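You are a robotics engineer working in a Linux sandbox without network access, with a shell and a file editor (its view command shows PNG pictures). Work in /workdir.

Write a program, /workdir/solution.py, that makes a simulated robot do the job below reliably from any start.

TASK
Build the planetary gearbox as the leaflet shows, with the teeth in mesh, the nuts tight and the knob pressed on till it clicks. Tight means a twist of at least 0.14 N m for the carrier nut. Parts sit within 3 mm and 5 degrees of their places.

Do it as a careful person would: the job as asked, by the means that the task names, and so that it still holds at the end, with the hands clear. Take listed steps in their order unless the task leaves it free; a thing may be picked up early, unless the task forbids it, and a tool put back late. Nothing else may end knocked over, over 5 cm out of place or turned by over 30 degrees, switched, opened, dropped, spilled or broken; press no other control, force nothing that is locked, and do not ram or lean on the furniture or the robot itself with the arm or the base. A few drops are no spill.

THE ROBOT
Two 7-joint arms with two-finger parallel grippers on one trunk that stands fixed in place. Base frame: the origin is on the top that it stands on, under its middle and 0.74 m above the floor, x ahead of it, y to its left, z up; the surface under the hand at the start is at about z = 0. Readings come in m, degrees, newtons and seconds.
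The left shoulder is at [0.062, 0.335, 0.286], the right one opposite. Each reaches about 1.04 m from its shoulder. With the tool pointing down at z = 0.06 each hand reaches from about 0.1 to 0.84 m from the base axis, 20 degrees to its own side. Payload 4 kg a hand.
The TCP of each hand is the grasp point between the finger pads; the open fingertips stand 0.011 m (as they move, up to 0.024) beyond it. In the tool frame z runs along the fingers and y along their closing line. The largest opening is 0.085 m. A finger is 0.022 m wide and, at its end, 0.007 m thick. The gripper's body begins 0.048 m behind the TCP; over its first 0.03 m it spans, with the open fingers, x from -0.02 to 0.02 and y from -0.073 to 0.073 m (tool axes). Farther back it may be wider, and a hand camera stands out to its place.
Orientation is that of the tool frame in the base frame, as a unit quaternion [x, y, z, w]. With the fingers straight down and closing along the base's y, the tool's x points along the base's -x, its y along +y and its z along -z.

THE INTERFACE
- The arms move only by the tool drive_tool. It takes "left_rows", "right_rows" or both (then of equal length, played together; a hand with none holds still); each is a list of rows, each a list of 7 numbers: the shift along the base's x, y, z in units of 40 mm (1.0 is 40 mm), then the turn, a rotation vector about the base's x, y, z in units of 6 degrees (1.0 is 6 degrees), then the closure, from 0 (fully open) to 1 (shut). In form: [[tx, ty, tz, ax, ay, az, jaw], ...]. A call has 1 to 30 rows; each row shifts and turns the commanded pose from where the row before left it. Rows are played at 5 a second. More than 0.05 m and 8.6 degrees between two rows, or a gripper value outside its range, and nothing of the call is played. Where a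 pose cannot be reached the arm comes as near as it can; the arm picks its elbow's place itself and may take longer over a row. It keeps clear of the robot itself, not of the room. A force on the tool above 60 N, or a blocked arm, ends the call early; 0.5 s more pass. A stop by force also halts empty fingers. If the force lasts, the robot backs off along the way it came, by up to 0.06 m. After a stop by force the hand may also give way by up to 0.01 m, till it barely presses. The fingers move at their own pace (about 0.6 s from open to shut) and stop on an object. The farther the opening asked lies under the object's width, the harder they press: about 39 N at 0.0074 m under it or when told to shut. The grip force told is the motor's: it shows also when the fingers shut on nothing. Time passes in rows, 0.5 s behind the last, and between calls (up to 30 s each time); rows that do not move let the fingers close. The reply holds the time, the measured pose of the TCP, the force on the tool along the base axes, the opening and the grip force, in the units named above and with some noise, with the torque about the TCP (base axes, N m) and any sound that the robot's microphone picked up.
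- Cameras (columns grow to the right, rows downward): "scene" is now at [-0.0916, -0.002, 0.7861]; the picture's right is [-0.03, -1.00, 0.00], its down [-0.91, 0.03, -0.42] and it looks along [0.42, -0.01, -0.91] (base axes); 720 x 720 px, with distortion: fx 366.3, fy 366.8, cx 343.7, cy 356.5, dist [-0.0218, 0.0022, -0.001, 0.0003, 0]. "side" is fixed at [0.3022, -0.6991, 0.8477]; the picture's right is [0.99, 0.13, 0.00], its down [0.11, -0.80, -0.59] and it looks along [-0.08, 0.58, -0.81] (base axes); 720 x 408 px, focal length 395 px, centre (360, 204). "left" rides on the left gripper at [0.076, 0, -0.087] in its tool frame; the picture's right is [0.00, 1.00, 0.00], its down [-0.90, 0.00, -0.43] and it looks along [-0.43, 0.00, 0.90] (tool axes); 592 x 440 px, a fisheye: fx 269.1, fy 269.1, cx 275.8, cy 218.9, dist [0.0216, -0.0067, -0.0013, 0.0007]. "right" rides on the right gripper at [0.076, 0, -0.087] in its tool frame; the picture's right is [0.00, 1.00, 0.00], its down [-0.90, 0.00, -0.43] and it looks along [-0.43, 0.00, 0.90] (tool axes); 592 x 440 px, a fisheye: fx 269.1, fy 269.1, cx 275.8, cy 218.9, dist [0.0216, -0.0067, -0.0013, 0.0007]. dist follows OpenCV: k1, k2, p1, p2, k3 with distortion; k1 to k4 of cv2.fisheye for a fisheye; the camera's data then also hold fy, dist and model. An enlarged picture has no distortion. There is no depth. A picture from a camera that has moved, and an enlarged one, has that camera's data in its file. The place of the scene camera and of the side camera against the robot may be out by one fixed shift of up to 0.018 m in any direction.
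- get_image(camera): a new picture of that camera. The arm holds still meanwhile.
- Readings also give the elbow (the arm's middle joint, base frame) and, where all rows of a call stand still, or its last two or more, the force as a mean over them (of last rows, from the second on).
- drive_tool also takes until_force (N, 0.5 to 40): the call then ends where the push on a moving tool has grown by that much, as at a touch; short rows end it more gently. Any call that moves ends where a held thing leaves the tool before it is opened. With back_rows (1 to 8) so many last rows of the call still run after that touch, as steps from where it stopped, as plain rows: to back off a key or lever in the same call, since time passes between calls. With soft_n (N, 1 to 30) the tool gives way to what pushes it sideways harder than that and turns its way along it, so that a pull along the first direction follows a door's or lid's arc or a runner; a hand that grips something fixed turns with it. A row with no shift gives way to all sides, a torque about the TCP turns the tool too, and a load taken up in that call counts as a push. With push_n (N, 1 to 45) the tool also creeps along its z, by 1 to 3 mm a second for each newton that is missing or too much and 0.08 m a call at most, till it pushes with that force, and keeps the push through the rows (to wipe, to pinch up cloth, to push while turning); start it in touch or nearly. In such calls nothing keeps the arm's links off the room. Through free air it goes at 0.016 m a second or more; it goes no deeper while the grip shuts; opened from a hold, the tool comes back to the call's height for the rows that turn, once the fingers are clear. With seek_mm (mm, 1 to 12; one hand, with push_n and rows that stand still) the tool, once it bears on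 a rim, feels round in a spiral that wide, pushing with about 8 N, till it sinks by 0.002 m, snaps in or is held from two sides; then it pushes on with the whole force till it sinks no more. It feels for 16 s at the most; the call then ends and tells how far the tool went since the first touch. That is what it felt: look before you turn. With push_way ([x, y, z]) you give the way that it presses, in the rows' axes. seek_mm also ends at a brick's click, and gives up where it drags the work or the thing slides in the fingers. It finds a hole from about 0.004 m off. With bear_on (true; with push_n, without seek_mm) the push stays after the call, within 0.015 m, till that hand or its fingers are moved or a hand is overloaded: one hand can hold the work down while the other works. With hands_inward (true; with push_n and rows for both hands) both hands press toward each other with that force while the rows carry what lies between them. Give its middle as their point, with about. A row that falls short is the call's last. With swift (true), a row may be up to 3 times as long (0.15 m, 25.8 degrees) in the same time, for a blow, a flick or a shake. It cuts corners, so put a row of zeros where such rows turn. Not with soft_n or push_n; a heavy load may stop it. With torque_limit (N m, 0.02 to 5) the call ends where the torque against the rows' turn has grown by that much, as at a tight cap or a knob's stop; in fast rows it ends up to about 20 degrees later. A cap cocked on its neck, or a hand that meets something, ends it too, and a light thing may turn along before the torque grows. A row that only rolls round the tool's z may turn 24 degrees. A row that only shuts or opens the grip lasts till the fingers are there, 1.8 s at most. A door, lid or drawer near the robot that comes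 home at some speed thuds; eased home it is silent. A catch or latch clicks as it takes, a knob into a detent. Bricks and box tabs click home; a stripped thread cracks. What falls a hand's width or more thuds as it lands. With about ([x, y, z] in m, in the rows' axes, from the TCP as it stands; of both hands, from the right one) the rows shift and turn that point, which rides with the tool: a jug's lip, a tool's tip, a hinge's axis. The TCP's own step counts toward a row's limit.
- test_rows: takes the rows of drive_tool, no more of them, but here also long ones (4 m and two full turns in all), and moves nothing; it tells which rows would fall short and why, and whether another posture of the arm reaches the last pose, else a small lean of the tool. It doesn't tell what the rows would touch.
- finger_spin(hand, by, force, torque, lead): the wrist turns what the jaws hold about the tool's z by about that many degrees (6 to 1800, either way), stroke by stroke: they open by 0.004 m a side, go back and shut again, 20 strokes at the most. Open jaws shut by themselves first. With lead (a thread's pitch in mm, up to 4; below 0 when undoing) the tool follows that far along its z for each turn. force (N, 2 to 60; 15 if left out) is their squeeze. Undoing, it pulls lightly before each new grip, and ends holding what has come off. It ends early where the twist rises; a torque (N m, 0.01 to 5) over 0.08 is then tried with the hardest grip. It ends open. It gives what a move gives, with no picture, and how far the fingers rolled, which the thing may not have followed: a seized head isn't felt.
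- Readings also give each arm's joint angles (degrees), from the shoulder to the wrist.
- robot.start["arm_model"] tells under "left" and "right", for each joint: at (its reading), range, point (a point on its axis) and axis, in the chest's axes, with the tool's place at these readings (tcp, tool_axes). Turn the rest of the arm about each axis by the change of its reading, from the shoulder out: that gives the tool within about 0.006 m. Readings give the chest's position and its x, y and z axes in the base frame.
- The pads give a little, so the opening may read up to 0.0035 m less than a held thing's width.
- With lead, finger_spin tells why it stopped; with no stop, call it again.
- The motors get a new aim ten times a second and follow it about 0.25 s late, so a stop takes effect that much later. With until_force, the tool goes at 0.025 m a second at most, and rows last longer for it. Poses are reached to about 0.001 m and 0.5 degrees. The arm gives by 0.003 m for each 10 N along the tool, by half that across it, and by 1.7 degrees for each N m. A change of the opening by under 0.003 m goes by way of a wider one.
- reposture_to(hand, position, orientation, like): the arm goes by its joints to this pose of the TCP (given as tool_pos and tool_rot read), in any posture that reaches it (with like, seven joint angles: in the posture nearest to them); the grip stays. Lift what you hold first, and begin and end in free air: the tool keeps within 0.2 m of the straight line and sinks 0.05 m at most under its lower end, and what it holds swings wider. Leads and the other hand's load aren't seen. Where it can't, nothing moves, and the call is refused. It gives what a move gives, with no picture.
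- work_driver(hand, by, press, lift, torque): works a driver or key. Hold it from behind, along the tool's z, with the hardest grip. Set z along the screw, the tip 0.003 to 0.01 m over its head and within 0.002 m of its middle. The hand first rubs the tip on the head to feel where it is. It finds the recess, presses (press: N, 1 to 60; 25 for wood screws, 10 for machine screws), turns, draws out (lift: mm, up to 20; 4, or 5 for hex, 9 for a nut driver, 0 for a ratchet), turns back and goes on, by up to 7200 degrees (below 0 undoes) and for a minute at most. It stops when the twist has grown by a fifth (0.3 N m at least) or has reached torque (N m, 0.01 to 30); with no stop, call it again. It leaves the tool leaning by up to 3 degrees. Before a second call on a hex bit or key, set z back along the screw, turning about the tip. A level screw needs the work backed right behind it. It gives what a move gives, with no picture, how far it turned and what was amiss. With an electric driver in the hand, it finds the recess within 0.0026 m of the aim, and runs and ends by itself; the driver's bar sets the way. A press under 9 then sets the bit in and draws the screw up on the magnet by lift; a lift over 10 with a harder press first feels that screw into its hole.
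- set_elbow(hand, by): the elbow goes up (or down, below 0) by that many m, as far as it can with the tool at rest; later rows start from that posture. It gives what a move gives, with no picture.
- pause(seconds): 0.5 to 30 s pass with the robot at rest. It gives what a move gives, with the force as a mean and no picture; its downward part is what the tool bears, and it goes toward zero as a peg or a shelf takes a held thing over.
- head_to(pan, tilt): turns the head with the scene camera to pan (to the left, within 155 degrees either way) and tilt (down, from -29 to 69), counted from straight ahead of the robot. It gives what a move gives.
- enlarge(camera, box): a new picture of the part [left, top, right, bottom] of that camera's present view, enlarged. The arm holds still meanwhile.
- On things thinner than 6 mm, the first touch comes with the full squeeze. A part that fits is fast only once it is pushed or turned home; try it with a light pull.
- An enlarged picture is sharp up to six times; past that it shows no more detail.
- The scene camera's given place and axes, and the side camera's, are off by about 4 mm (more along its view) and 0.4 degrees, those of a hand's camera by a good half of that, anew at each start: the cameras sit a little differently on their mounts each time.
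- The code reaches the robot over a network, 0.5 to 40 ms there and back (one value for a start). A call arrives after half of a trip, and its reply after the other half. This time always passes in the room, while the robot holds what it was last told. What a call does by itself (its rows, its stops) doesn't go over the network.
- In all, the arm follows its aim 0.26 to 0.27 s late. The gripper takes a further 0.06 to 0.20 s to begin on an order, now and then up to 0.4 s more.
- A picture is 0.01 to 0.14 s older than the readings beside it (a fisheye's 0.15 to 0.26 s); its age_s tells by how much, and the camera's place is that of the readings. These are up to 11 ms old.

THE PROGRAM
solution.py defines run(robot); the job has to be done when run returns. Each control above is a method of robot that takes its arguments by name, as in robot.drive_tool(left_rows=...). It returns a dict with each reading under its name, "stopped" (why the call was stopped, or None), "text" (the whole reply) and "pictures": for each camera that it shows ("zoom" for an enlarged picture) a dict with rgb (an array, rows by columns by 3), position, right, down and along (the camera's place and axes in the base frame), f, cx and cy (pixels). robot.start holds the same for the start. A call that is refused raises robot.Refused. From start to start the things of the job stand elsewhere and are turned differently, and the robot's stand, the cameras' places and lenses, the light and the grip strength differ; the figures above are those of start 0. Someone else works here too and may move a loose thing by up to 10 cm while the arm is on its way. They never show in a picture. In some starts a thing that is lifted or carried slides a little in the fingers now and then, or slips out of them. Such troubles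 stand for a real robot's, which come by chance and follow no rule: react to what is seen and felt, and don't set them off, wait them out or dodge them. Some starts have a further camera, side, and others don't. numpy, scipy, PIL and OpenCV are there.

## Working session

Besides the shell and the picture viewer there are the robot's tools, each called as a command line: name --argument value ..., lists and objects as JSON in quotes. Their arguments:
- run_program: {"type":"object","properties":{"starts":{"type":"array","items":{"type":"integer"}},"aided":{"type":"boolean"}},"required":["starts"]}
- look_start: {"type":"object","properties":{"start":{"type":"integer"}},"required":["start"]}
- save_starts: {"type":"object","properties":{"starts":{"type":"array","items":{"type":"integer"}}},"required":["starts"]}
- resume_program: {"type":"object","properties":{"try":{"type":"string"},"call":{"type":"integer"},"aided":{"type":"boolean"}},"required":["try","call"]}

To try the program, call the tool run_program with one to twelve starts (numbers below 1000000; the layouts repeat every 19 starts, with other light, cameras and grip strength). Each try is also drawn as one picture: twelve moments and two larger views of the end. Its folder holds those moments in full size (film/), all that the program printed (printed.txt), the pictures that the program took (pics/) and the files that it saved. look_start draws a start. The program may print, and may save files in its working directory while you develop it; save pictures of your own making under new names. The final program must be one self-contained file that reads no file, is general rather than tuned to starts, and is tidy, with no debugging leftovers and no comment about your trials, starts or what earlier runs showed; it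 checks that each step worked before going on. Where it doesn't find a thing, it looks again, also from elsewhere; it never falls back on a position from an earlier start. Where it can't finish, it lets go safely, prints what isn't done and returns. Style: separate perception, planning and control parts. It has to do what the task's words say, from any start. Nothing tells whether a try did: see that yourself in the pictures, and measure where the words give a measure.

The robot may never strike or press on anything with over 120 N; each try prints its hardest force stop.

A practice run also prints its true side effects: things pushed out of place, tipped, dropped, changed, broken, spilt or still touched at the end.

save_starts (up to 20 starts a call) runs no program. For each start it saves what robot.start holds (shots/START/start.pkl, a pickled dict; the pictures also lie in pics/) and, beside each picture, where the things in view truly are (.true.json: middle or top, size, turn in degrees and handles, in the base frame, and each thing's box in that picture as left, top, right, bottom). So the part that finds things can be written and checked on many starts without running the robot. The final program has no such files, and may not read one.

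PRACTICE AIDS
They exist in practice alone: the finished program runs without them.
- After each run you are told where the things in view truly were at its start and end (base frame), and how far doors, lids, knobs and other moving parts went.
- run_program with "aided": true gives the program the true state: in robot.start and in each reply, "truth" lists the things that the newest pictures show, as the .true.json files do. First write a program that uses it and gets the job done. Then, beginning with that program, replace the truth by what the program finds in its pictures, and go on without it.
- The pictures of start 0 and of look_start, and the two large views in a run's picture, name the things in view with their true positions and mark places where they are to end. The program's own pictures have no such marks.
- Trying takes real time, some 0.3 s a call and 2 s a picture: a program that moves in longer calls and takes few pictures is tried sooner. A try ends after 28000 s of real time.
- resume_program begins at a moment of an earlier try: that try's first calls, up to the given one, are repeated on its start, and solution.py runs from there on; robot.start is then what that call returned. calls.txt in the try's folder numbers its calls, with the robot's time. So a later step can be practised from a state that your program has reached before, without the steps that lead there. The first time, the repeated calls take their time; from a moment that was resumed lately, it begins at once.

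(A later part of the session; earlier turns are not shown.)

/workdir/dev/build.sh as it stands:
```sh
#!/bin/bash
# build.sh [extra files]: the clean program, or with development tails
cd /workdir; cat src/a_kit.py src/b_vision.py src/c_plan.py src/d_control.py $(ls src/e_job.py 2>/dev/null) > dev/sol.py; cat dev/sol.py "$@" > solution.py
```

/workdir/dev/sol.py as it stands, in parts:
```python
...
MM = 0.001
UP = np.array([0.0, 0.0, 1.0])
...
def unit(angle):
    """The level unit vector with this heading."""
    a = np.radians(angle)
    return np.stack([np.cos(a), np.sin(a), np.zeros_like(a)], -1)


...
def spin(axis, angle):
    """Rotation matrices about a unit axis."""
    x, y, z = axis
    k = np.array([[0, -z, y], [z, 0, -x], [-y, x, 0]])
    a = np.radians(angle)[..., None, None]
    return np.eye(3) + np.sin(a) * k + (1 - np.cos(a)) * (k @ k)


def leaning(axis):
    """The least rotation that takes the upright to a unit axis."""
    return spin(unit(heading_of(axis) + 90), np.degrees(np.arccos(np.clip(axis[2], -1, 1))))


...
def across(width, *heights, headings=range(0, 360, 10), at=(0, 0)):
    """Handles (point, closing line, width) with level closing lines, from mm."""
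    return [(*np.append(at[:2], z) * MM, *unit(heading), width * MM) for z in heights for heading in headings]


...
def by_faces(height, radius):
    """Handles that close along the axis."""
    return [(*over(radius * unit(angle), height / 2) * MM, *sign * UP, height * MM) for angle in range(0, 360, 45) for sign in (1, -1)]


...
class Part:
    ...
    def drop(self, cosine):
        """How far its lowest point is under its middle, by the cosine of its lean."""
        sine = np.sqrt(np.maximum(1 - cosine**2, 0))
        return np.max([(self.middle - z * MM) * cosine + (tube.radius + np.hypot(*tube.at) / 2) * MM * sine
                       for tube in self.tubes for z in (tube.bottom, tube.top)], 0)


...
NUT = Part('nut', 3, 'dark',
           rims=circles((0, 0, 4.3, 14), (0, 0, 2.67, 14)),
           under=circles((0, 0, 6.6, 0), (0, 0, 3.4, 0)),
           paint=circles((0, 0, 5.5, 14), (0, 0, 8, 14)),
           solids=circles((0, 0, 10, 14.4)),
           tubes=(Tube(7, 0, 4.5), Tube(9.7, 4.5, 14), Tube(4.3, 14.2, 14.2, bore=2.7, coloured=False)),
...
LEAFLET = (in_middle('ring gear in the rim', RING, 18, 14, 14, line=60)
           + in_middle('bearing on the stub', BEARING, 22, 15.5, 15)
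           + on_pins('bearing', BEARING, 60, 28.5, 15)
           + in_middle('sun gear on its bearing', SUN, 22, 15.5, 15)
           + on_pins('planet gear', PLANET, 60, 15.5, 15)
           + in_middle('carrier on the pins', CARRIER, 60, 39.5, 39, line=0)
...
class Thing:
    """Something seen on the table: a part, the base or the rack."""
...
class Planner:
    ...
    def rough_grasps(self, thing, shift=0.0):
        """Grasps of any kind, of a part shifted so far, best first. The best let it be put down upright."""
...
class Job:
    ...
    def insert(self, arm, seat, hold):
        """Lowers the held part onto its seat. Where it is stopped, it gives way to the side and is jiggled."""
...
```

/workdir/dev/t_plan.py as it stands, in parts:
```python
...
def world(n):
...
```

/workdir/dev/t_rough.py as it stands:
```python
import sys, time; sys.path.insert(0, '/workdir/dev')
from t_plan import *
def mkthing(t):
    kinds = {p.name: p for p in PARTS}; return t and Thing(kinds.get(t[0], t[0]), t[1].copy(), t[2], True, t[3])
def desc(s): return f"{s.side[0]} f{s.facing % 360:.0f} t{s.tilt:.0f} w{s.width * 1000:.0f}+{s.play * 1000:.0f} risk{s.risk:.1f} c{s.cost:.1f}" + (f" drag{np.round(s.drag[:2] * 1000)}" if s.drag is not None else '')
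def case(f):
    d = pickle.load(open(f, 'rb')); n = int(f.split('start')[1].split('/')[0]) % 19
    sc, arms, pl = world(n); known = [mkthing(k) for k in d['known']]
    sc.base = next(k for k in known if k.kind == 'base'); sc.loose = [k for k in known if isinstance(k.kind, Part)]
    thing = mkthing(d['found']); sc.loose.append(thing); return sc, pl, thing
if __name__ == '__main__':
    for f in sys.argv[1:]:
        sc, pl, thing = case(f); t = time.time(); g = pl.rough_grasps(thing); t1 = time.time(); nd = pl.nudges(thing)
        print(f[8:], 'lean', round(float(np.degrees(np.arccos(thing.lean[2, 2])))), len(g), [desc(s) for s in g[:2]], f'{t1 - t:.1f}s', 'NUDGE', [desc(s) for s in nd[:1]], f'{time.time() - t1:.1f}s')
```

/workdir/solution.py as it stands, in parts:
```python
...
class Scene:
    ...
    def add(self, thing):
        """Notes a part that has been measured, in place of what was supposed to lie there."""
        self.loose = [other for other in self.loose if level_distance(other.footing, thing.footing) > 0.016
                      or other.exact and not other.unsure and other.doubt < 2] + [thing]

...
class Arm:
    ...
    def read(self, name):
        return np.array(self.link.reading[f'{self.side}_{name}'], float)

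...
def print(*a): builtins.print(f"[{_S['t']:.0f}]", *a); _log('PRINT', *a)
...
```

```bash
cd /workdir; cat dev/trace.py; cat dev/cap.py; cat dev/inject.py; ls runs/033_start160; pgrep -af python | head
```

```text
# ---- development trace
import pickle, time, os, traceback, builtins
np.set_printoptions(suppress=True, linewidth=200)
_LOG = open('log.txt', 'w'); _S = {'n': 0, 'pic': 0, 't': 0, 'truth': None}
def _log(*a): builtins.print(*a, file=_LOG, flush=True)
def print(*a): builtins.print(f"[{_S['t']:.0f}]", *a); _log('PRINT', *a)
def _mm(v, d=1): return np.round(np.asarray(v, float) * 1000, d).tolist()
def _nm(k): return k if isinstance(k, str) else k.name
_call0 = Link.call
def _call(self, control, **a):
    try: r = _call0(self, control, **a)
    except Setback as e: _log('  REFUSED', control, str(e)[:400]); raise
    _S['n'] += 1; _S['t'] = r.get('t', _S['t'])
    if r.get('truth'): _S['truth'] = r['truth']
    if control in ('get_image', 'enlarge'): _S['pic'] += 1; _log(f"  #{_S['n']} {control} {a}"); return r
    if control == 'pause': return r
    side = a.get('hand') or ('left' if 'left_rows' in a else 'right'); g = lambda k: r.get(side + '_' + k)
    rows = np.array(a.get(side + '_rows', [[0] * 7])); what = {k: v for k, v in a.items() if k in ('until_force', 'by', 'torque', 'push_n')}
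    extra = [l[:150] for l in r['text'].split('\n') if l and not l.startswith(('left', 'right', 'chest', 'head', 't:', 'truth'))]
    _log(f"  #{_S['n']} t{r['t']} {control[:6]} {side[0]} n{len(rows)} d{_mm(rows[:, :3].sum(0) * .04)} r{np.round(rows[:, 5].sum() * 6, 1)} {what or ''} p{_mm(g('tool_pos'))} w{g('grip_width') * 1000:.1f} F{g('mean force') or g('contact_force')}",
         f"q{np.round(g('joint angles')).astype(int).tolist()}" if control != 'drive_tool' else '', *extra)
    return r
Link.call = _call
def _draw(view, curves, name):
    im = view.picture['rgb'][..., ::-1].copy()
    for pts, col in curves:
        for u in view.project(pts):
            if abs(u).max() < 3000: cv2.circle(im, (int(round(u[0] * 8)), int(round(u[1] * 8))), 8, col, -1, cv2.LINE_AA, 3)
    cv2.imwrite(f"fit_{_S['n']:04d}_{name}.jpg", im, [cv2.IMWRITE_JPEG_QUALITY, 80])
def _keep(name, *a):
    pickle.dump(a, open(f"arg_{_S['n']:04d}_{name}.pkl", 'wb'))
def _th(t): return t and (_nm(t.kind), t.foot, t.yaw, t.lean)
def _vw(v): return ({k: (cv2.imencode('.png', x)[1] if k == 'rgb' else x) for k, x in v.picture.items()}, v.camera.error.copy(), v.camera.table)
def _things():
    t = _S['truth'] or []
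    return t['things'] if isinstance(t, dict) else t
def _true(name, foot):
    tr = [t for t in _things() if name in t.get('name', '').split()[-1 if name in ('carrier', 'nut') else 0:][:2] and 'centre' in t and not (name == 'planet' and 'carrier' in t['name'])]
    return min(tr, key=lambda t: np.linalg.norm(np.array(t['centre']) - foot)) if tr else None
_part0 = locate_part
def locate_part(view, guess, span, **k):
    t = time.process_time(); x = _part0(view, guess, span, **k); name = _nm(guess.kind).split()[0]
    _log(f"  FIT {name} span {span} guess {_mm(guess.foot)} ->", x and (_mm(x.foot - guess.foot, 2), 'yaw', round(float(x.yaw - guess.yaw), 1), 'lean', np.round(Rotation.from_matrix(x.lean).as_rotvec(degrees=True), 1).tolist()), _S.pop('support', ''), f'{time.process_time() - t:.1f}s')
    _S['fit'] = tr = _true(name, guess.foot)
    if tr: _log('    TRUE', _mm(np.array(tr['centre'][:2]) - guess.foot[:2], 1), 'z', _mm(np.array(tr['foot_top_z']) - guess.foot[2], 1), 'tilt', tr['tilt'], 'yaw', tr['yaw'])
    pts = on_circles(guess.kind.rims, 24)[0]
    _draw(view, [(x.place(pts), (255, 255, 0))] if x else [(guess.place(pts), (0, 0, 255))], name + ('' if x else '_FAIL'))
    _keep(name, _vw(view), _th(guess), span, {a: b for a, b in k.items() if a != 'shun'}, _th(x), _S['fit'])
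    return x
_ref0 = refine_part
def refine_part(*a, **k):
    x = _ref0(*a, **k); _S['support'] = round(float(x[1]), 2); return x
_base0 = locate_base
def locate_base(views, guess, *a, **k):
    before = [_vw(v) for v in views]; x = _base0(views, guess, *a, **k)
    _log(f"  BASE {len(views)} {a}", x and (_mm(x.foot[:2], 2), round(float(x.yaw), 2), 'moved', _mm((x.foot - guess.foot)[:2], 2), round(float(x.yaw - guess.yaw), 2)), ('cam', _mm(views[0].camera.error, 2)) if k.get('calibrate') else '')
    if not x or k.get('calibrate'):
        _draw(views[-1], [((x or guess).place(outline(.076, .076, 20)[0] + .0126 * UP), (255, 255, 0))], 'base' + ('' if x else '_FAIL')); _keep('base', before, _th(guess), a, k, _th(x))
    return x
_ov0 = Overview.__init__
def _ov(self, view, spheres):
    _ov0(self, view, spheres); pickle.dump((_vw(view), view.camera.shift.copy(), spheres), open(f"ov_{_S['n']:04d}.pkl", 'wb'))
Overview.__init__ = _ov
def _wrap(cls, name, before=None, after=None):
    f = getattr(cls, name)
    def g(self, *a, **k):
        if before: _log(before(self, *a, **k))
        x = f(self, *a, **k)
        if after: _log(after(self, x, *a))
        return x
    setattr(cls, name, g)
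def _st(s): return f"{s.side} f{s.facing:.0f} t{s.tilt:.0f} s{s.sign} c{s.cost:.1f}" + (f" rough w{s.width * 1000:.0f}+{s.play * 1000:.0f} risk{s.risk:.1f}" if s.rough else '') + (f' drag{_mm(s.drag[:2], 0)}' if s.drag is not None else '')
_wrap(Job, 'build', before=lambda j, seat: f"== {seat.name} t{_S['t']}", after=lambda j, x, seat: f"== DONE {seat.name}")
_wrap(Job, 'hover', before=lambda j, s, foot, *a: f" hover {s.part.name} {_st(s)} at {_mm(foot, 0)}")
def _scene(s, x, o):
    line = ' '.join(f"{_nm(t.kind)[:3]}({t.foot[0] * 1000:.0f},{t.foot[1] * 1000:.0f})" + '?' * t.doubt + '~' * t.unsure for t in [s.base, s.rack] + s.loose if t)
    same = line == _S.get('scene'); _S['scene'] = line
    pickle.dump(vars(s.room), open('room.pkl', 'wb'))
    return '  SCENE ' + ('=' if same else line)
_wrap(Scene, 'update', after=_scene)
_run0 = run
def run(robot):
    t = time.time()
    try: _run0(robot)
    except Exception: _log(traceback.format_exc()); raise
    builtins.print('wall', round(time.time() - t), 'cpu', round(time.process_time()), 'MB', __import__('resource').getrusage(0).ru_maxrss >> 10)
_wrap(Job, 'feel_height', after=lambda j, x, arm, seat: f"  TOUCH {seat.name} {1000 * (x - seat.height):.1f}")

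_stray0 = locate_stray
def locate_stray(views, part, place, span, known):
    t = time.process_time(); x, score = _stray0(views, part, place, span, known); name = part.name.split()[0]
    mid = x and x.place(part.middle * UP); tr = _true(name, mid if x else place)
    _log(f"  STRAY {name} span {span} at {_mm(place[:2], 0)} score {score:.2f}", x and (_mm(mid, 0), 'tilt', round(float(np.degrees(np.arccos(min(x.lean[2, 2], 1))))), 'footz', _mm(x.footing[2])),
         'TRUE', tr and (_mm(tr['centre'], 0), tr['tilt'], _mm(tr['foot_top_z'][0])), f'cpu {time.process_time() - t:.0f}')
    pickle.dump(dict(views=[_vw(v) for v in views], part=part.name, where='', place=place, span=span, true=tr, known=[_th(k) for k in known], all=_things(), found=_th(x), score=score), open(f"stray_{_S['n']:04d}_{name}.pkl", 'wb'))
    return x, score

# ---- wall-clock cap
_T0 = time.time(); _CAP = [1000]
Job.late = property(lambda j: j.deadline != np.inf and (j.link.reading['t'] > j.deadline or time.time() - _T0 > _CAP[0]))
_cand0 = Job.candidates
def _cand(self, seat):
    if self.late: raise Setback('cap')
    return _cand0(self, seat)
Job.candidates = _cand

# ---- injected drops
_INJ = dict(p=0.35, most=6, parts=None, due=None, count=0, job=None, busy=False)
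_irng = np.random.default_rng(int(time.time() * 1e6) % 2**32 + os.getpid())
_take0 = Job.take
def _take(self, arm, thing, grasp):
    _INJ['job'] = self; _INJ['due'] = None
    if _INJ['count'] < _INJ['most'] and not grasp.rough and _irng.random() < _INJ['p'] and (not _INJ['parts'] or grasp.part in _INJ['parts']):
        _INJ['due'] = str(_irng.choice(['lift', 'travel', 'late', 'seat'], p=_INJ.get('w', [.15, .35, .35, .15])))
    return _take0(self, arm, thing, grasp)
Job.take = _take
def _drop(arm):
    job = _INJ['job']; g = job.grasp; kind, _INJ['due'] = _INJ['due'], None; _INJ['count'] += 1
    before = arm.opening; arm.set_opening(g.width + .005); arm.link.call('pause', seconds=1); arm.set_opening(before)
    arm.link.call('get_image', camera=arm.side); tr = _true(g.part.name.split()[0], arm.position * [1, 1, 0])
    print('INJECT', kind, g.part.name, 'base', _mm((arm.position - job.scene.base.foot)[:2], 0), 'now', tr and (_mm(np.array(tr['centre']) - job.scene.base.foot, 0), tr['tilt']))
    arm.rest_aim(); raise Setback('injected')
def _due(arm, *kinds):
    job = _INJ['job']; return _INJ['due'] in kinds and job.grasp and job.grasp.side == arm.side
_posture0 = Arm.take_posture
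def _posture(self, posture):
    if _due(self, 'travel'):
        _posture0(self, self.posture + (posture - self.posture) * _irng.uniform(.1, 1)); _drop(self)
    if _due(self, 'late'):
        qs = chain(self.posture, posture, 40); d = level_distance(self.kinematics.forward(qs)[0], _INJ['job'].scene.base.foot)
        if (d < .09).any(): _posture0(self, qs[_irng.choice(np.flatnonzero(d < .09))]); _drop(self)
    return _posture0(self, posture)
Arm.take_posture = _posture
_rise0 = Arm.rise
def _rise(self, height, pace=0.015):
    if _due(self, 'lift') and pace > .01:
        _rise0(self, self.position[2] + (height - self.position[2]) * _irng.uniform(.1, 1)); _drop(self)
    return _rise0(self, height, pace)
Arm.rise = _rise
_insert0 = Job.insert
def _insert(self, arm, seat, hold):
    if _due(arm, 'seat'): _drop(arm)
    return _insert0(self, arm, seat, hold)
Job.insert = _insert
arg_0021_base.pkl
arg_0025_planet.pkl
calls.txt
film
film.png
fit_0021_base.jpg
fit_0025_planet.jpg
log.txt
ov_0002.pkl
ov_0006.pkl
ov_0008.pkl
ov_0010.pkl
ov_0012.pkl
pics
printed.txt
room.pkl
solution.py
```

```bash
cd /workdir; for s in 158 159; do echo == $s; grep -E 'PRINT|STRAY|hover planet|hover sun|hover knob|FIT' runs/033_start$s/log.txt | cut -c1-200; done; cat dev/t_pit.py; cat /tmp/pit.txt | wc
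```

```text
== 158
 hover planet gear left f-10 t-40 s1 c12.0 rough w28+12 risk9.7 at [479.0, 262.0, 0.0]
  FIT planet span 0.022 guess [478.8, 261.6, 0.0] -> ([1.02, -2.49, 0.05], 'yaw', -0.0, 'lean', [0.0, 0.0, 0.0]) 0.73 0.1s
 hover planet gear left f220 t55 s1 c11.4 rough w28+12 risk6.8 at [460.0, 140.0, 0.0]
PRINT SPOILT planet gear
  STRAY planet span 0.025 at [460.0, 140.0] score 1.19 ([471.0, 151.0, 15.0], 'tilt', 179, 'footz', -1.0) TRUE ([466.0, 146.0, 17.0], 140, -10.0) cpu 2
 hover planet gear right f50 t-10 s1 c14.9 rough w40+12 risk13.6 at [471.0, 151.0, -1.0]
 hover planet gear right f340 t46 s1 c14.9 rough w40+12 risk11.6 at [460.0, 140.0, 0.0]
  STRAY planet span 0.025 at [460.0, 140.0] score 1.19 ([484.0, 126.0, 15.0], 'tilt', 179, 'footz', -1.0) TRUE ([485.0, 126.0, 11.0], 180, 0.0) cpu 1
 hover planet gear left f-30 t0 s1 c14.9 rough w40+12 risk13.9 at [484.0, 126.0, -1.0]
 hover planet gear left f220 t55 s1 c16.6 rough w40+12 risk11.9 at [460.0, 140.0, 0.0]
  STRAY planet span 0.025 at [460.0, 140.0] score 1.20 ([442.0, 122.0, 15.0], 'tilt', 179, 'footz', -0.8) TRUE ([443.0, 121.0, 11.0], 180, 0.0) cpu 2
 hover planet gear left f-35 t0 s1 c15.0 rough w40+12 risk14.0 at [442.0, 122.0, -1.0]
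 hover planet gear left f220 t55 s1 c16.6 rough w40+12 risk11.9 at [460.0, 140.0, 0.0]
  STRAY planet span 0.025 at [460.0, 140.0] score 1.20 ([438.0, 121.0, 15.0], 'tilt', 179, 'footz', -1.0) TRUE ([439.0, 121.0, 11.0], 180, 0.0) cpu 1
 hover planet gear right f54 t-20 s1 c14.9 rough w40+12 risk13.3 at [438.0, 121.0, -1.0]
 hover planet gear right f20 t35 s1 c13.9 rough w40+12 risk11.2 at [430.0, 200.0, 0.0]
  STRAY planet span 0.025 at [430.0, 200.0] score 1.19 ([448.0, 209.0, 15.0], 'tilt', 179, 'footz', -1.0) TRUE ([449.0, 209.0, 11.0], 180, 0.0) cpu 2
 hover planet gear left f-16 t-40 s1 c14.9 rough w40+12 risk12.6 at [448.0, 209.0, -1.0]
 hover planet gear left f280 t16 s1 c12.7 rough w40+12 risk10.6 at [460.0, 140.0, 0.0]
  STRAY planet span 0.025 at [460.0, 140.0] score 1.20 ([466.0, 115.0, 15.0], 'tilt', 179, 'footz', -1.0) TRUE ([468.0, 115.0, 11.0], 180, 0.0) cpu 1
 hover planet gear left f-4 t-10 s1 c15.0 rough w40+12 risk13.5 at [466.0, 115.0, -1.0]
 hover planet gear left f240 t46 s1 c15.6 rough w40+12 risk11.6 at [460.0, 140.0, 0.0]
PRINT Trying again: the planet gear stays awkward to take
  STRAY planet span 0.025 at [460.0, 140.0] score 1.20 ([450.0, 114.0, 15.0], 'tilt', 179, 'footz', -0.8) TRUE ([451.0, 114.0, 11.0], 180, 0.0) cpu 2
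 hover planet gear right f52 t-20 s1 c15.0 rough w40+12 risk13.3 at [450.0, 114.0, -1.0]
 hover planet gear right f20 t36 s1 c14.1 rough w40+12 risk11.3 at [430.0, 200.0, 0.0]
  STRAY planet span 0.025 at [430.0, 200.0] score 1.19 ([455.0, 210.0, 15.0], 'tilt', 179, 'footz', -1.0) TRUE ([457.0, 209.0, 11.0], 180, 0.0) cpu 1
 hover planet gear right f54 t20 s1 c14.7 rough w40+12 risk13.1 at [455.0, 210.0, -1.0]
 hover planet gear right f120 t-35 s1 c13.6 rough w40+12 risk11.2 at [430.0, 140.0, 0.0]
  STRAY planet span 0.025 at [430.0, 140.0] score 1.23 ([428.0, 138.0, 20.0], 'tilt', 122, 'footz', -0.6) TRUE ([431.0, 136.0, 17.0], 124, -9.0) cpu 4
 hover planet gear left f-58 t-30 s1 c11.5 rough w40+12 risk7.6 at [428.0, 138.0, -1.0]
 hover planet gear left f220 t55 s1 c10.3 rough w40+12 risk5.6 at [460.0, 140.0, 0.0]
  STRAY planet span 0.025 at [460.0, 140.0] score 1.20 ([469.0, 150.0, 6.0], 'tilt', 0, 'footz', 0.0) TRUE ([470.0, 149.0, 11.0], 0, 0.0) cpu 2
 hover planet gear right f405 t0 s1 c1.0 at [469.0, 150.0, 0.0]
  FIT planet span 0.022 guess [468.5, 149.7, 0.0] -> ([-0.01, -0.27, 0.08], 'yaw', 0.0, 'lean', [-0.0, 0.0, 0.0]) 0.65 0.1s
PRINT RIGHTED planet gear
 hover planet gear right f60 t0 s1 c1.0 at [430.0, 200.0, 0.0]
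 hover planet gear left f-20 t-40 s1 c12.0 rough w28+12 risk9.7 at [430.0, 200.0, 0.0]
 hover planet gear left f220 t55 s1 c11.4 rough w28+12 risk6.8 at [460.0, 140.0, 0.0]
PRINT SPOILT planet gear
  STRAY planet span 0.025 at [460.0, 140.0] score 1.24 ([465.0, 147.0, 20.0], 'tilt', 123, 'footz', -0.1) TRUE ([467.0, 150.0, 17.0], 124, -9.0) cpu 3
 hover planet gear left f69 t-40 s1 c9.8 rough w40+12 risk7.3 at [465.0, 147.0, -0.0]
 hover planet gear left f240 t45 s1 c9.4 rough w40+12 risk5.3 at [460.0, 140.0, 0.0]
  STRAY planet span 0.025 at [460.0, 140.0] score 1.20 ([460.0, 146.0, 6.0], 'tilt', 0, 'footz', 0.0) TRUE ([461.0, 146.0, 11.0], 0, 0.0) cpu 2
 hover planet gear right f405 t0 s1 c1.0 at [460.0, 146.0, 0.0]
  FIT planet span 0.022 guess [459.8, 146.5, 0.0] -> ([0.15, 0.12, 0.07], 'yaw', 0.0, 'lean', [-0.0, 0.0, 0.0]) 0.68 0.2s
PRINT RIGHTED planet gear
 hover planet gear right f60 t0 s1 c1.0 at [430.0, 200.0, 0.0]
== 159
 hover planet gear left f-60 t-40 s1 c12.1 rough w28+12 risk9.7 at [415.0, 155.0, 0.0]
  FIT planet span 0.022 guess [414.7, 155.4, 0.0] -> ([2.09, 1.22, -0.08], 'yaw', 0.0, 'lean', [-0.0, -0.0, 0.0]) 0.64 0.1s
 hover planet gear left f200 t55 s1 c10.8 rough w28+12 risk6.8 at [370.0, -190.0, 0.0]
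PRINT SPOILT planet gear
  STRAY planet span 0.025 at [370.0, -190.0] score 1.20 ([400.0, -180.0, 15.0], 'tilt', 179, 'footz', -1.0) TRUE ([400.0, -180.0, 11.0], 180, 0.0) cpu 3
 hover planet gear left f-76 t-10 s1 c14.9 rough w40+12 risk13.5 at [400.0, -180.0, -1.0]
 hover planet gear left f240 t44 s1 c14.8 rough w40+12 risk11.6 at [370.0, -220.0, 0.0]
  STRAY planet span 0.025 at [370.0, -220.0] score 1.21 ([370.0, -221.0, 20.0], 'tilt', 123, 'footz', -0.5) TRUE ([368.0, -224.0, 17.0], 124, -9.0) cpu 3
 hover planet gear left f237 t-30 s1 c10.5 rough w40+12 risk7.7 at [370.0, -221.0, -1.0]
 hover planet gear left f200 t55 s1 c9.5 rough w40+12 risk5.6 at [370.0, -190.0, 0.0]
  STRAY planet span 0.025 at [370.0, -190.0] score 1.24 ([372.0, -187.0, 6.0], 'tilt', 0, 'footz', 0.0) TRUE ([372.0, -187.0, 11.0], 0, 0.0) cpu 3
 hover planet gear right f390 t0 s1 c1.1 at [372.0, -187.0, 0.0]
  FIT planet span 0.022 guess [371.7, -186.6, 0.0] -> ([0.23, -0.08, 0.07], 'yaw', -0.0, 'lean', [-0.0, 0.0, 0.0]) 0.69 0.1s
PRINT RIGHTED planet gear
 hover planet gear right f20 t0 s1 c1.0 at [430.0, -160.0, 0.0]
 hover planet gear left f240 t-40 s1 c12.3 rough w28+12 risk9.7 at [454.0, 394.0, 0.0]
  FIT planet span 0.022 guess [453.8, 393.7, 0.0] -> None 0.24 0.1s
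PRINT FAILED the planet gear is not where it was
import sys, time; sys.path.insert(0, '/workdir/dev')
from t_rough import *
n, k, part = int(sys.argv[1]), int(sys.argv[2]), {'nut': NUT, 'bea': BEARING, 'kno': KNOB}[sys.argv[3]]; sc, arms, pl = world(n); sc.built = LEAFLET[:k]; sc.loose = []
for lean, way in ((0, 0), (180, 0), (90, 0), (90, 45), (90, 90), (90, 180), (59, 0), (59, 90), (59, 180)):
    row = []
    for r, a in ((32, 60), (35, 60), (38, 55), (38, 60), (41, 52), (41, 60)):
        axis = spin(unit(sc.base.yaw + a + way + 90), np.float64(lean)) @ UP
        mid = sc.base.foot + r * MM * unit(sc.base.yaw + a) + (.014 + part.drop(np.cos(np.radians(lean)))) * UP
        g = pl.rough_grasps(Thing(part, mid - part.middle * axis, 0, True, leaning(axis))); row.append(f'{g[0].cost:3.0f}/{g[0].tilt:3.0f}' if g else '   -   ')
    print(sys.argv[1:], lean, way, ' '.join(row), flush=True)
      9      99     655
```

```bash
cd /workdir; for s in 158 159; do grep -E -A7 'hover planet.*w40.*risk1[01]\.' runs/033_start$s/log.txt | grep -E 'hover planet|until_force|n3 d|n9 d' | sed -e 's/stopped in row.*/STOP/' | cut -c1-150; done
```

```text
 hover planet gear right f340 t46 s1 c14.9 rough w40+12 risk11.6 at [460.0, 140.0, 0.0]
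  #68 t185.9 drive_ r n22 d[0.0, 0.0, -32.0] r0.0 {'until_force': 3} p[452.3, 143.5, 30.1] w41.4 F[-0.2, 0.2, 1.5]  STOP
  #69 t187.4 drive_ r n3 d[0.0, 0.0, 0.0] r0.0  p[452.3, 143.5, 30.0] w46.8 F[0.15, -0.04, 0.14] 
  #70 t188.8 drive_ r n3 d[0.0, 0.0, 0.0] r0.0  p[452.3, 143.5, 30.1] w51.9 F[-0.1, 0.06, 0.11] 
  #71 t191.1 drive_ r n9 d[0.0, 0.0, 69.4] r0.0  p[452.0, 143.4, 99.6] w51.9 F[-0.1, 0.1, 0.0] 
 hover planet gear left f220 t55 s1 c16.6 rough w40+12 risk11.9 at [460.0, 140.0, 0.0]
  #94 t253.5 drive_ l n22 d[0.0, 0.0, -32.0] r0.0 {'until_force': 3} p[469.6, 146.9, 27.1] w40.0 F[0.2, -0.2, 0.5]  STOP
  #95 t254.8 drive_ l n3 d[0.0, 0.0, 0.0] r0.0  p[469.6, 146.9, 27.0] w45.9 F[-0.14, -0.02, -0.01] 
  #96 t256.1 drive_ l n3 d[0.0, 0.0, 0.0] r0.0  p[469.6, 146.9, 27.0] w52.0 F[0.1, -0.04, 0.14] 
  #97 t258.5 drive_ l n9 d[0.0, 0.0, 69.6] r0.0  p[468.4, 147.0, 97.5] w52.0 F[0.3, 0.6, -0.4] 
 hover planet gear left f220 t55 s1 c16.6 rough w40+12 risk11.9 at [460.0, 140.0, 0.0]
  #121 t329.8 drive_ l n22 d[0.0, 0.0, -32.0] r0.0 {'until_force': 3} p[469.0, 147.2, 27.6] w40.6 F[0.3, -1.2, 0.9]  STOP
  #122 t331.1 drive_ l n3 d[0.0, 0.0, 0.0] r0.0  p[469.1, 147.2, 27.5] w45.3 F[-0.09, -0.02, 0.17] 
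  #123 t332.4 drive_ l n3 d[0.0, 0.0, 0.0] r0.0  p[469.1, 147.2, 27.4] w52.5 F[-0.05, -0.09, 0.03] 
  #124 t334.8 drive_ l n9 d[0.0, 0.0, 68.9] r0.0  p[468.9, 147.5, 97.5] w52.5 F[1.2, 1.3, 0.5] 
 hover planet gear right f20 t35 s1 c13.9 rough w40+12 risk11.2 at [430.0, 200.0, 0.0]
  #147 t399.2 drive_ r n22 d[0.0, 0.0, -32.0] r0.0 {'until_force': 3} p[422.7, 197.4, 31.1] w40.3 F[0.0, -0.2, 0.0]  STOP
  #148 t400.5 drive_ r n3 d[0.0, 0.0, 0.0] r0.0  p[422.7, 197.4, 31.0] w46.1 F[0.05, 0.08, -0.1] 
  #149 t401.8 drive_ r n3 d[0.0, 0.0, 0.0] r0.0  p[422.8, 197.4, 31.0] w52.1 F[0.33, 0.12, 0.04] 
  #150 t404.2 drive_ r n9 d[0.0, 0.0, 70.9] r0.0  p[422.8, 197.6, 101.5] w52.1 F[0.2, 0.3, -0.4] 
 hover planet gear left f280 t16 s1 c12.7 rough w40+12 risk10.6 at [460.0, 140.0, 0.0]
  #173 t464.3 drive_ l n22 d[0.0, 0.0, -32.0] r0.0 {'until_force': 3} p[459.6, 144.0, 32.7] w40.7 F[-0.4, 0.8, -0.7]  STOP
  #174 t465.9 drive_ l n3 d[0.0, 0.0, 0.0] r0.0  p[459.6, 143.9, 32.7] w46.0 F[0.0, 0.17, -0.08] 
  #175 t467.2 drive_ l n3 d[0.0, 0.0, 0.0] r0.0  p[459.6, 143.9, 32.7] w51.9 F[0.07, 0.07, -0.19] 
  #176 t469.5 drive_ l n9 d[0.0, 0.0, 72.0] r0.0  p[459.0, 143.8, 104.9] w51.9 F[-0.4, 0.1, -0.6] 
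 hover planet gear left f240 t46 s1 c15.6 rough w40+12 risk11.6 at [460.0, 140.0, 0.0]
  #200 t535.8 drive_ l n22 d[0.0, 0.0, -32.0] r0.0 {'until_force': 3} p[465.4, 148.5, 29.0] w41.2 F[0.1, 0.6, 0.7]  STOP
  #201 t537.1 drive_ l n3 d[0.0, 0.0, 0.0] r0.0  p[465.4, 148.6, 28.9] w46.9 F[-0.1, -0.13, -0.03] 
  #202 t538.5 drive_ l n3 d[0.0, 0.0, 0.0] r0.0  p[465.4, 148.5, 28.9] w51.6 F[0.02, 0.13, 0.08] 
  #203 t540.8 drive_ l n9 d[0.0, 0.0, 70.2] r0.0  p[465.3, 148.5, 99.0] w51.6 F[0.3, 0.5, 0.4] 
 hover planet gear right f20 t36 s1 c14.1 rough w40+12 risk11.3 at [430.0, 200.0, 0.0]
  #226 t603.8 drive_ r n22 d[0.0, 0.0, -32.0] r0.0 {'until_force': 3} p[423.7, 196.9, 32.2] w40.9 F[0.0, 0.4, 0.4]  STOP
  #227 t605.1 drive_ r n3 d[0.0, 0.0, 0.0] r0.0  p[423.7, 196.9, 32.1] w46.1 F[0.23, 0.24, -0.04] 
  #228 t606.4 drive_ r n3 d[0.0, 0.0, 0.0] r0.0  p[423.7, 196.8, 32.1] w52.4 F[0.2, -0.06, -0.09] 
  #229 t608.8 drive_ r n9 d[0.0, 0.0, 69.7] r0.0  p[422.9, 196.4, 102.3] w52.4 F[-0.7, 0.4, 0.5] 
 hover planet gear right f120 t-35 s1 c13.6 rough w40+12 risk11.2 at [430.0, 140.0, 0.0]
  #251 t662.6 drive_ r n22 d[0.0, 0.0, -32.0] r0.0 {'until_force': 3} p[427.1, 146.7, 32.4] w41.3 F[-0.4, 0.2, 0.5]  STOP
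  #252 t664.1 drive_ r n3 d[0.0, 0.0, 0.0] r0.0  p[427.1, 146.7, 32.4] w46.8 F[0.15, 0.07, -0.04] 
  #253 t665.5 drive_ r n3 d[0.0, 0.0, 0.0] r0.0  p[427.1, 146.7, 32.4] w52.1 F[-0.01, 0.33, -0.17] 
  #254 t667.8 drive_ r n9 d[0.0, 0.0, 70.1] r0.0  p[426.7, 147.5, 101.9] w52.1 F[0.3, 0.1, -0.2] 
 hover planet gear left f240 t44 s1 c14.8 rough w40+12 risk11.6 at [370.0, -220.0, 0.0]
  #78 t195.8 drive_ l n22 d[0.0, 0.0, -32.0] r0.0 {'until_force': 3} p[374.2, -211.8, 29.9] w40.0 F[0.5, -0.2, 1.1]  STOP
  #79 t197.2 drive_ l n3 d[0.0, 0.0, 0.0] r0.0  p[375.1, -211.4, 29.8] w44.8 F[0.16, -0.36, 0.19] 
  #80 t198.5 drive_ l n3 d[0.0, 0.0, 0.0] r0.0  p[375.1, -211.4, 29.8] w51.9 F[0.18, 0.09, -0.12] 
  #81 t200.9 drive_ l n9 d[0.0, 0.0, 70.3] r0.0  p[374.3, -211.1, 100.4] w51.9 F[0.3, -0.6, 0.8] 
```

```bash
cd /workdir; dev/build.sh; awk 'length>120' solution.py | wc -l; awk 'length>130' solution.py | wc -l; awk 'length>120 {print FILENAME":"FNR": "length}' src/*.py | tr '\n' ' '; python -m pyflakes solution.py 2>&1 | head; python - <<'E'
import ast,re
s=open('/workdir/solution.py').read()
t=ast.parse(s)
names=set()
for n in ast.walk(t):
    if isinstance(n,(ast.FunctionDef,ast.ClassDef)): names.add(n.name)
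    if isinstance(n,ast.Name) and isinstance(n.ctx,ast.Store): names.add(n.id)
    if isinstance(n,ast.arg): names.add(n.arg)
    if isinstance(n,ast.alias): names.add(n.asname or n.name)
    if isinstance(n,ast.Attribute) and isinstance(n.ctx,ast.Store): names.add(n.attr)
print([n for n in sorted(names) if len(re.findall(r'\b'+n+r'\b',s))<2])
E
```

```text
52
18
src/a_kit.py:111: 135 src/a_kit.py:155: 121 src/a_kit.py:156: 131 src/a_kit.py:209: 145 src/a_kit.py:308: 131 src/b_vision.py:124: 131 src/b_vision.py:213: 125 src/b_vision.py:215: 124 src/b_vision.py:242: 134 src/b_vision.py:387: 125 src/b_vision.py:477: 121 src/b_vision.py:553: 121 src/b_vision.py:558: 126 src/b_vision.py:584: 121 src/b_vision.py:593: 138 src/b_vision.py:620: 130 src/b_vision.py:633: 128 src/b_vision.py:659: 121 src/b_vision.py:689: 122 src/b_vision.py:690: 139 src/b_vision.py:693: 125 src/b_vision.py:715: 126 src/c_plan.py:20: 123 src/c_plan.py:34: 126 src/c_plan.py:104: 123 src/c_plan.py:125: 124 src/c_plan.py:311: 123 src/c_plan.py:312: 129 src/c_plan.py:328: 134 src/c_plan.py:333: 125 src/c_plan.py:335: 133 src/c_plan.py:346: 130 src/c_plan.py:370: 127 src/c_plan.py:390: 136 src/c_plan.py:391: 133 src/c_plan.py:408: 123 src/c_plan.py:415: 121 src/c_plan.py:442: 125 src/c_plan.py:449: 130 src/c_plan.py:454: 140 src/c_plan.py:465: 121 src/c_plan.py:468: 122 src/c_plan.py:482: 136 src/c_plan.py:523: 125 src/d_control.py:24: 131 src/d_control.py:72: 125 src/d_control.py:179: 134 src/e_job.py:155: 131 src/e_job.py:173: 123 src/e_job.py:391: 122 src/e_job.py:393: 129 src/e_job.py:443: 131 
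python3.13: No module named pyflakes
['__post_init__']
```

```bash
cd /workdir; cat dev/t_rough.py | head -40; cat dev/ld.py | head -40; ls runs | tr '\n' ' ' | cut -c1-3000
```

```text
import sys, time; sys.path.insert(0, '/workdir/dev')
from t_plan import *
def mkthing(t):
    kinds = {p.name: p for p in PARTS}; return t and Thing(kinds.get(t[0], t[0]), t[1].copy(), t[2], True, t[3])
def desc(s): return f"{s.side[0]} f{s.facing % 360:.0f} t{s.tilt:.0f} w{s.width * 1000:.0f}+{s.play * 1000:.0f} risk{s.risk:.1f} c{s.cost:.1f}" + (f" drag{np.round(s.drag[:2] * 1000)}" if s.drag is not None else '')
def case(f):
    d = pickle.load(open(f, 'rb')); n = int(f.split('start')[1].split('/')[0]) % 19
    sc, arms, pl = world(n); known = [mkthing(k) for k in d['known']]
    sc.base = next(k for k in known if k.kind == 'base'); sc.loose = [k for k in known if isinstance(k.kind, Part)]
    thing = mkthing(d['found']); sc.loose.append(thing); return sc, pl, thing
if __name__ == '__main__':
    for f in sys.argv[1:]:
        sc, pl, thing = case(f); t = time.time(); g = pl.rough_grasps(thing); t1 = time.time(); nd = pl.nudges(thing)
        print(f[8:], 'lean', round(float(np.degrees(np.arccos(thing.lean[2, 2])))), len(g), [desc(s) for s in g[:2]], f'{t1 - t:.1f}s', 'NUDGE', [desc(s) for s in nd[:1]], f'{time.time() - t1:.1f}s')
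import pickle, sys, glob
exec(open('/workdir/dev/sol.py').read())
np.set_printoptions(suppress=True, linewidth=200, precision=2)
KINDS = {p.name: p for p in PARTS}
def mkview(v, cam=None):
    pic, err, tab = v
    pic = dict(pic); pic['rgb'] = cv2.imdecode(pic['rgb'], 1)
    if cam is None:
        cam = Camera(); cam.error = err.copy(); cam.table = tab
    return View(pic, cam)
def mkthing(t):
    return t and Thing(KINDS.get(t[0], t[0]), t[1].copy(), t[2], True, t[3])
def load(f): return pickle.load(open(f, 'rb'))
def samples(pattern='/workdir/runs/022_*/arg_*.pkl'):
    for f in sorted(glob.glob(pattern)):
        if f.endswith('base.pkl'): continue
        v, g, span, k, x, *tr = load(f)
        yield f, mkview(v), mkthing(g), span, k, mkthing(x), (tr or [None])[0]
002_start16 003_start0 004_start0 005_start0 006_start0 007_start0 008_start0 009_start0 010_start0 011_start0 012_start0 013_start0 014_start0 015_start0 016_start0 017_start0 018_start4 018_start5 018_start9 019_start0 019_start3 019_start9 020_start3 021_start3 022_start0 022_start1 022_start2 022_start3 022_start8 022_start9 023_start23 023_start24 023_start25 023_start26 023_start29 023_start30 023_start31 023_start32 023_start33 023_start34 023_start35 023_start36 024_start23 025_start38 025_start39 025_start42 025_start43 025_start44 025_start45 025_start47 025_start48 025_start51 025_start52 025_start54 025_start55 026_start100 026_start101 026_start102 026_start103 026_start104 026_start105 026_start106 026_start107 026_start108 026_start109 027_start110 027_start111 028_start114 028_start118 028_start119 028_start120 028_start121 028_start123 028_start124 028_start126 028_start127 028_start128 028_start130 028_start131 029_start0 030_start0 031_start133 031_start134 031_start135 031_start136 031_start140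 031_start141 031_start144 031_start145 032_start146 032_start147 032_start148 032_start149 032_start150 032_start151 032_start152 032_start153 032_start154 032_start155 033_start157 033_start158 033_start159 033_start160 033_start163 
```

```bash
cd /workdir; grep -H 'INJECT' runs/03[12]_*/printed.txt runs/028_*/printed.txt | grep -E 'nut|knob|bearing' | sed 's/runs.//; s/.printed.txt//' | cut -c1-130; grep -H 'slipped' runs/02[35689]_*/printed.txt runs/03*/printed.txt | sed 's/.*the \(.*\) slipped.*/\1/' | sort | uniq -c
```

```text
031_start133:[139] INJECT late bearing base [8.0, -30.0] now ([7.0, -31.0, 18.0], 0)
031_start134:[112] INJECT late bearing base [-7.0, -68.0] now ([-11.0, -105.0, 4.0], 180)
031_start135:[139] INJECT late bearing base [-1.0, 0.0] now ([-0.0, -0.0, 19.0], 0)
031_start136:[123] INJECT late bearing base [14.0, -63.0] now ([17.0, -91.0, 4.0], 180)
031_start141:[107] INJECT late bearing base [25.0, -48.0] now ([9.0, -26.0, 18.0], 180)
031_start144:[188] INJECT late bearing base [8.0, -12.0] now ([10.0, -16.0, 18.0], 0)
031_start145:[110] INJECT late bearing base [28.0, -78.0] now ([28.0, -98.0, 4.0], 180)
032_start146:[732] INJECT late nut base [47.0, -53.0] now ([131.0, -143.0, 7.0], 180)
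032_start146:[1235] INJECT seat nut base [23.0, -28.0] now ([23.0, -29.0, 61.0], 20)
032_start148:[1018] INJECT late nut base [9.0, 3.0] now ([16.0, 5.0, 56.0], 13)
032_start153:[1731] INJECT late knob base [20.0, -28.0] now ([17.0, -30.0, 32.0], 44)
028_start114:[134] INJECT lift bearing base [-10.0, -295.0] now ([-10.0, -295.0, 16.0], 0)
028_start118:[356] INJECT travel bearing base [96.0, 148.0] now ([95.0, 150.0, 4.0], 0)
028_start118:[420] INJECT seat bearing base [-17.0, 32.0] now ([-16.0, 31.0, 19.0], 0)
028_start118:[2931] INJECT seat nut base [36.0, -1.0] now ([37.0, -1.0, 58.0], 0)
028_start118:[3716] INJECT travel nut base [-10.0, -18.0] now ([-10.0, -19.0, 54.0], 15)
028_start119:[110] INJECT late bearing base [-35.0, -79.0] now ([-36.0, -112.0, 4.0], 180)
028_start120:[205] INJECT late bearing base [-48.0, -18.0] now ([-42.0, -16.0, 25.0], 90)
028_start120:[5587] INJECT late bearing base [56.0, 7.0] now ([57.0, 5.0, 33.0], 0)
028_start120:[8793] INJECT late bearing base [-34.0, -10.0] now ([-44.0, -18.0, 25.0], 64)
028_start123:[228] INJECT travel bearing base [35.0, -137.0] now ([35.0, -138.0, 4.0], 0)
028_start124:[230] INJECT late bearing base [42.0, -43.0] now ([43.0, -43.0, 33.0], 0)
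028_start124:[441] INJECT late bearing base [5.0, -72.0] now ([15.0, -114.0, 4.0], 180)
028_start127:[112] INJECT late bearing base [6.0, -17.0] now ([7.0, -18.0, 18.0], 0)
028_start127:[308] INJECT travel bearing base [36.0, -129.0] now ([35.0, -129.0, 4.0], 0)
028_start128:[959] INJECT late nut base [79.0, -39.0] now ([98.0, -40.0, 7.0], 0)
028_start128:[1706] INJECT travel bearing base [32.0, 10.0] now ([32.0, 17.0, 19.0], 0)
028_start131:[146] INJECT travel bearing base [59.0, -175.0] now ([57.0, -175.0, 12.0], 24)
     31 bearing
      6 carrier
      4 knob
     11 nut
     30 planet gear
      3 ring gear
     11 sun gear
```

```bash
cd /workdir; cat > /tmp/pit2.py <<'E'
import sys, time; sys.path.insert(0, '/workdir/dev')
from t_rough import *
import t_rough
n, k = int(sys.argv[1]), int(sys.argv[2]); sc, arms, pl = world(n); sc.built = LEAFLET[:k]; sc.loose = []
part = NUT
object.__setattr__(NUT, 'handles', across(19.5, 7, 11.5, 15.5) + by_faces(14, 3) + by_faces(14, 7) + across(14, -1.5) )
for lean, way in ((0, 0), (180, 0), (90, 0), (90, 45), (90, 90), (90, 180), (59, 0), (59, 90), (59, 180)):
    row = []
    for r, a in ((32, 60), (35, 60), (38, 55), (38, 60), (41, 52), (41, 60)):
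        axis = spin(unit(sc.base.yaw + a + way + 90), np.float64(lean)) @ UP
        mid = sc.base.foot + r * MM * unit(sc.base.yaw + a) + (.014 + part.drop(np.cos(np.radians(lean)))) * UP
        g = pl.rough_grasps(Thing(part, mid - part.middle * axis, 0, True, leaning(axis))); row.append(f'{g[0].cost:3.0f}/{g[0].tilt:3.0f}/{g[0].width*1000:2.0f}' if g else '    -     ')
    print(lean, way, ' '.join(row), flush=True)
E
cd dev; time timeout 500 python /tmp/pit2.py 1 11
```

```text
0 0     -          -          -       10/-40/20     -       10/-40/20
180 0     -       23/-40/14  21/-40/14  19/-40/14     -       19/-40/14
90 0     -          -          -          -          -          -     
90 45     -          -          -          -          -          -     
90 90     -       19/-40/14  18/ 10/14  18/ 10/14     -       19/-40/14
90 180     -          -          -          -          -          -     
59 0     -          -          -          -          -          -     
59 90     -          -          -          -          -          -     
59 180     -          -          -          -          -          -     
real	0m13.563s
user	0m20.027s
sys	0m0.705s
```

```bash
cd /workdir; cp dev/sol.py /tmp/sol_before.py; awk 'length>120 {print FILENAME":"FNR":"$0}' src/*.py | sed 's/^src.//'
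```

```text
a_kit.py:111:    return [(*over(radius * unit(angle), height / 2) * MM, *sign * UP, height * MM) for angle in range(0, 360, 45) for sign in (1, -1)]
a_kit.py:155:        inside = [(abs(level_distance(points, tube.at) - (tube.radius + tube.bore) / 2) <= (tube.radius - tube.bore) / 2)
a_kit.py:156:                  & (abs(points[:, 2] - (tube.top + tube.bottom) / 2) < (tube.top - tube.bottom) / 2 + 0.4) for tube in self.tubes]
a_kit.py:209:               middle=3.5 * MM, handles=at_spokes(3, 14.6, 59.5, [4.5], (0, 180)) + at_spokes(3, 35, 16.6, [4.5], (-105, -90, -75, 75, 90, 105)),
a_kit.py:308:        return self.exact and other.exact and apart < 2.5 * MM and abs(self.axes[:, 2] @ other.axes[:, 2]) > np.cos(np.radians(15))
b_vision.py:124:        return ((depth > (0.42 if colour == 'green' else 0.28)) & (depth > 0.87 * np.linalg.norm(hue, axis=-1))).astype(np.float32)
b_vision.py:213:        found += self.oblongs('base', (PLATE_HALF, PLATE_HALF), 'grey', free) + self.oblongs('rack', RACK_HALF, 'dark', free)
b_vision.py:215:        found += [Thing(NUT, spot) for spot in self.specks(free) if (level_distance(bulk, spot) > bulk[:, 2] + 0.008).all()]
b_vision.py:242:            scores = np.array([remap(image, (centres[:, None] + probes @ spin(UP, yaw).T - MAP[0, 0])[..., 1::-1] / CELL, 0) @ weights
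b_vision.py:387:    return view.project(points + offset[:, None] * normals), across / view.scale(points.mean(0)), b * (b >= np.maximum(a, c))
b_vision.py:477:        return Thing('base', guess.foot + [x[0], x[1], 0], guess.yaw + x[2], True), start + x[3:] if calibrate else start
b_vision.py:553:                floor = (self.origin + self.rays * (0.003 - self.origin[2]) / self.rays[:, 2:] - thing.foot) @ thing.axes
b_vision.py:558:                ignored |= np.isfinite(depth).any(0) if thing.kind.colour == part.colour else depth[0] < self.distance - 0.008
b_vision.py:584:                scores[shown] = self.matcher.agreement(feet[shown, None] + points @ turns, np.cross(UP, normals) @ turns)
b_vision.py:593:        return remap(cv2.filter2D(self.colour.reshape(count, count), -1, kernel / kernel.sum(), borderType=cv2.BORDER_CONSTANT), cells, 0)
b_vision.py:620:    fullness = sum(np.sqrt(Silhouette(view, part, over(place, 0.02), reach, known, int(reach / 0.7 / MM)).fullness(points) + 1e-3)
b_vision.py:633:    """A fitted part with the upper face for its top, if both are alike, and standing flat if it does within the fit's error."""
b_vision.py:659:        return things + [Thing(seat.part, seat.foot(self.base, seat.height), self.base.yaw, True) for seat in self.built]
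b_vision.py:689:        taken = np.vstack([thing.solids() for thing in (self.base, self.rack, *self.lying(BEARING)) if thing] + [NOTHING])
b_vision.py:690:        new = [thing for thing in seen if isinstance(thing.kind, Part) and (level_distance(taken, thing.foot) > taken[:, 2] + 0.004).all()]
b_vision.py:693:            near = [other for other in new if other.kind is thing.kind and level_distance(other.foot, thing.footing) < 0.018]
b_vision.py:715:                    thing.foot, thing.exact, thing.unsure, thing.doubt = rack.place(pegs)[distances.argmin()], False, False, 0
c_plan.py:20:                  *[chain((-0.11, y, z, 0.018), (0.047, y, z, 0.018), 8) for y in (-0.015, 0.015) for z in (0.075, 0.105)],
c_plan.py:34:    rows = [(x, 3.5, 3.5, 3.7) for x in (-7.5, 0, 7.5)] + [(x, 5, 14, 7) for x in (-5, 5)] + [(0, 9, 30, 13), (0, 20, 50, 21)]
c_plan.py:104:        elbow = np.arccos(np.clip(((wrist**2).sum(1) - UPPER_ARM**2 - FOREARM**2) / (2 * UPPER_ARM * FOREARM), -0.9, 0.99))
c_plan.py:125:            return np.pad(chain(points[:, first], points[:, last], count), ((0, 0), (0, 0), (0, 1)), constant_values=radius)
c_plan.py:311:        return np.min([np.where(joints < 0, joints / 50, 0.4 + joints / 20), (robot - 0.01) / 0.04, (walls - 0.015) / 0.05,
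c_plan.py:312:                       (leaflet - 0.008) / 0.04, (table - 0.004) / 0.02, (gap_to_solids(hand[:, :checked], solids) - MM) / 0.008,
c_plan.py:328:            slack[alive] = np.minimum(slack[alive], np.where(reached, self.slack(side, postures, fingers, solids, idle, checked), -1))
c_plan.py:333:            again = sum(s == side and np.linalg.norm(p - low[k]) < 0.03 and np.linalg.norm(rotation_between(a, axes[k])) < 25
c_plan.py:335:            stances[k].cost = stances[k].risk + 1 / (slack[k] + 0.05) + abs(stances[k].tilt) / 30 + abs(posture[6]) / 150 + 6 * again
c_plan.py:346:        stances = [Stance(side, part, line + 90 * sign, 0, sign) for line in lines for sign in ((1, -1) if part.offset else (1,))]
c_plan.py:370:            facings, tilts, positions, axes, risks = poses_on(points[usable], lines[usable], width, (2.5 * MM, 5 * MM, 9 * MM))
c_plan.py:390:        room = (level_distance((thing.footing + chain(0 * shifts, shifts, 7))[..., None, :], walls) - walls[:, 2]).min(-1, initial=0.06)
c_plan.py:391:        passable = (room.min(1) > min(room[0, 0], thing.kind.radius) - 1.5 * MM) & (lengths > (0 if self.penned(thing) else 10 * MM))
c_plan.py:408:            poses = [(cost + risks[k] + abs(tilts[k]) / 10 + 6 * MM / margins[k], facings[k], tilts[k], positions[k], 0, 0)
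c_plan.py:415:        """Stances over a place from which a hand's camera sees it from up to three sides. The first tilt is the best."""
c_plan.py:442:        """Free places where the hand, holding a part like this, can put it down for a better grasp: (cost, foot, stance)."""
c_plan.py:449:        merit = np.minimum(space, 0.07) - np.maximum(abs(reach - 0.48) - 0.15, 0).sum(0) - 0.03 * level_distance(feet, thing.foot)
c_plan.py:454:            stances = [replace(grasp, facing=facing, tilt=PARTING_TILTS[k], risk=risks[k]) for facing in range(0, 360, 20) for k in choices]
c_plan.py:465:        ways = [(cost, thing, grasp) for thing in things if not thing.tipped for cost, grasp in self.direct(thing, seat)]
c_plan.py:468:            ways += islice((way for way in sorted(grasps, key=lambda way: way[0]) if self.spots(way[2], way[1], seat)), 1)
c_plan.py:482:        options = [stance for stance in options if (stance.side, stance.sign, stance.opening) == (grasp.side, grasp.sign, grasp.opening)
c_plan.py:523:            if np.linalg.norm(tcp[:, None] - line, axis=-1).min(1).max() > 0.15 or tcp[:, 2].min() < line[:, 2].min() - 0.04:
d_control.py:24:        self.clicks += any(line.startswith('heard') and ('snap' in line or 'click' in line) for line in reply['text'].splitlines())
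d_control.py:72:        self.aim, self.aim_axes = start + shift, Rotation.from_rotvec(turns.sum(0), degrees=True).as_matrix() @ self.aim_axes
d_control.py:179:        now = View({**lens, 'position': arm.position + arm.axes @ CAMERA_MOUNT, 'right': right, 'down': down, 'along': along}, camera)
e_job.py:155:        looks = self.lookouts(0) + [partial(self.study, part, place, WIDE) for place in places] + self.lookouts(45, -45, 100, -100)
e_job.py:173:        thing, score = locate_stray(views, part, place, span, [thing for thing in self.scene.things() if not thing.unsure])
e_job.py:391:        expected = Thing(part, arm.position + arm.axes @ stance.hold, heading_of(arm.axes[:, 0]) - 90 * stance.sign, True)
e_job.py:393:        held = locate_part(view, expected, 0.005, hinge=arm.axes[:, 1], slack=(1.5 * MM, 0.7, 0.3), turn=2 if part.period else 0)
e_job.py:443:        """The height of a round part's foot on its seat, by a touch to both sides of the pin. It is pressed if it stands proud."""
```

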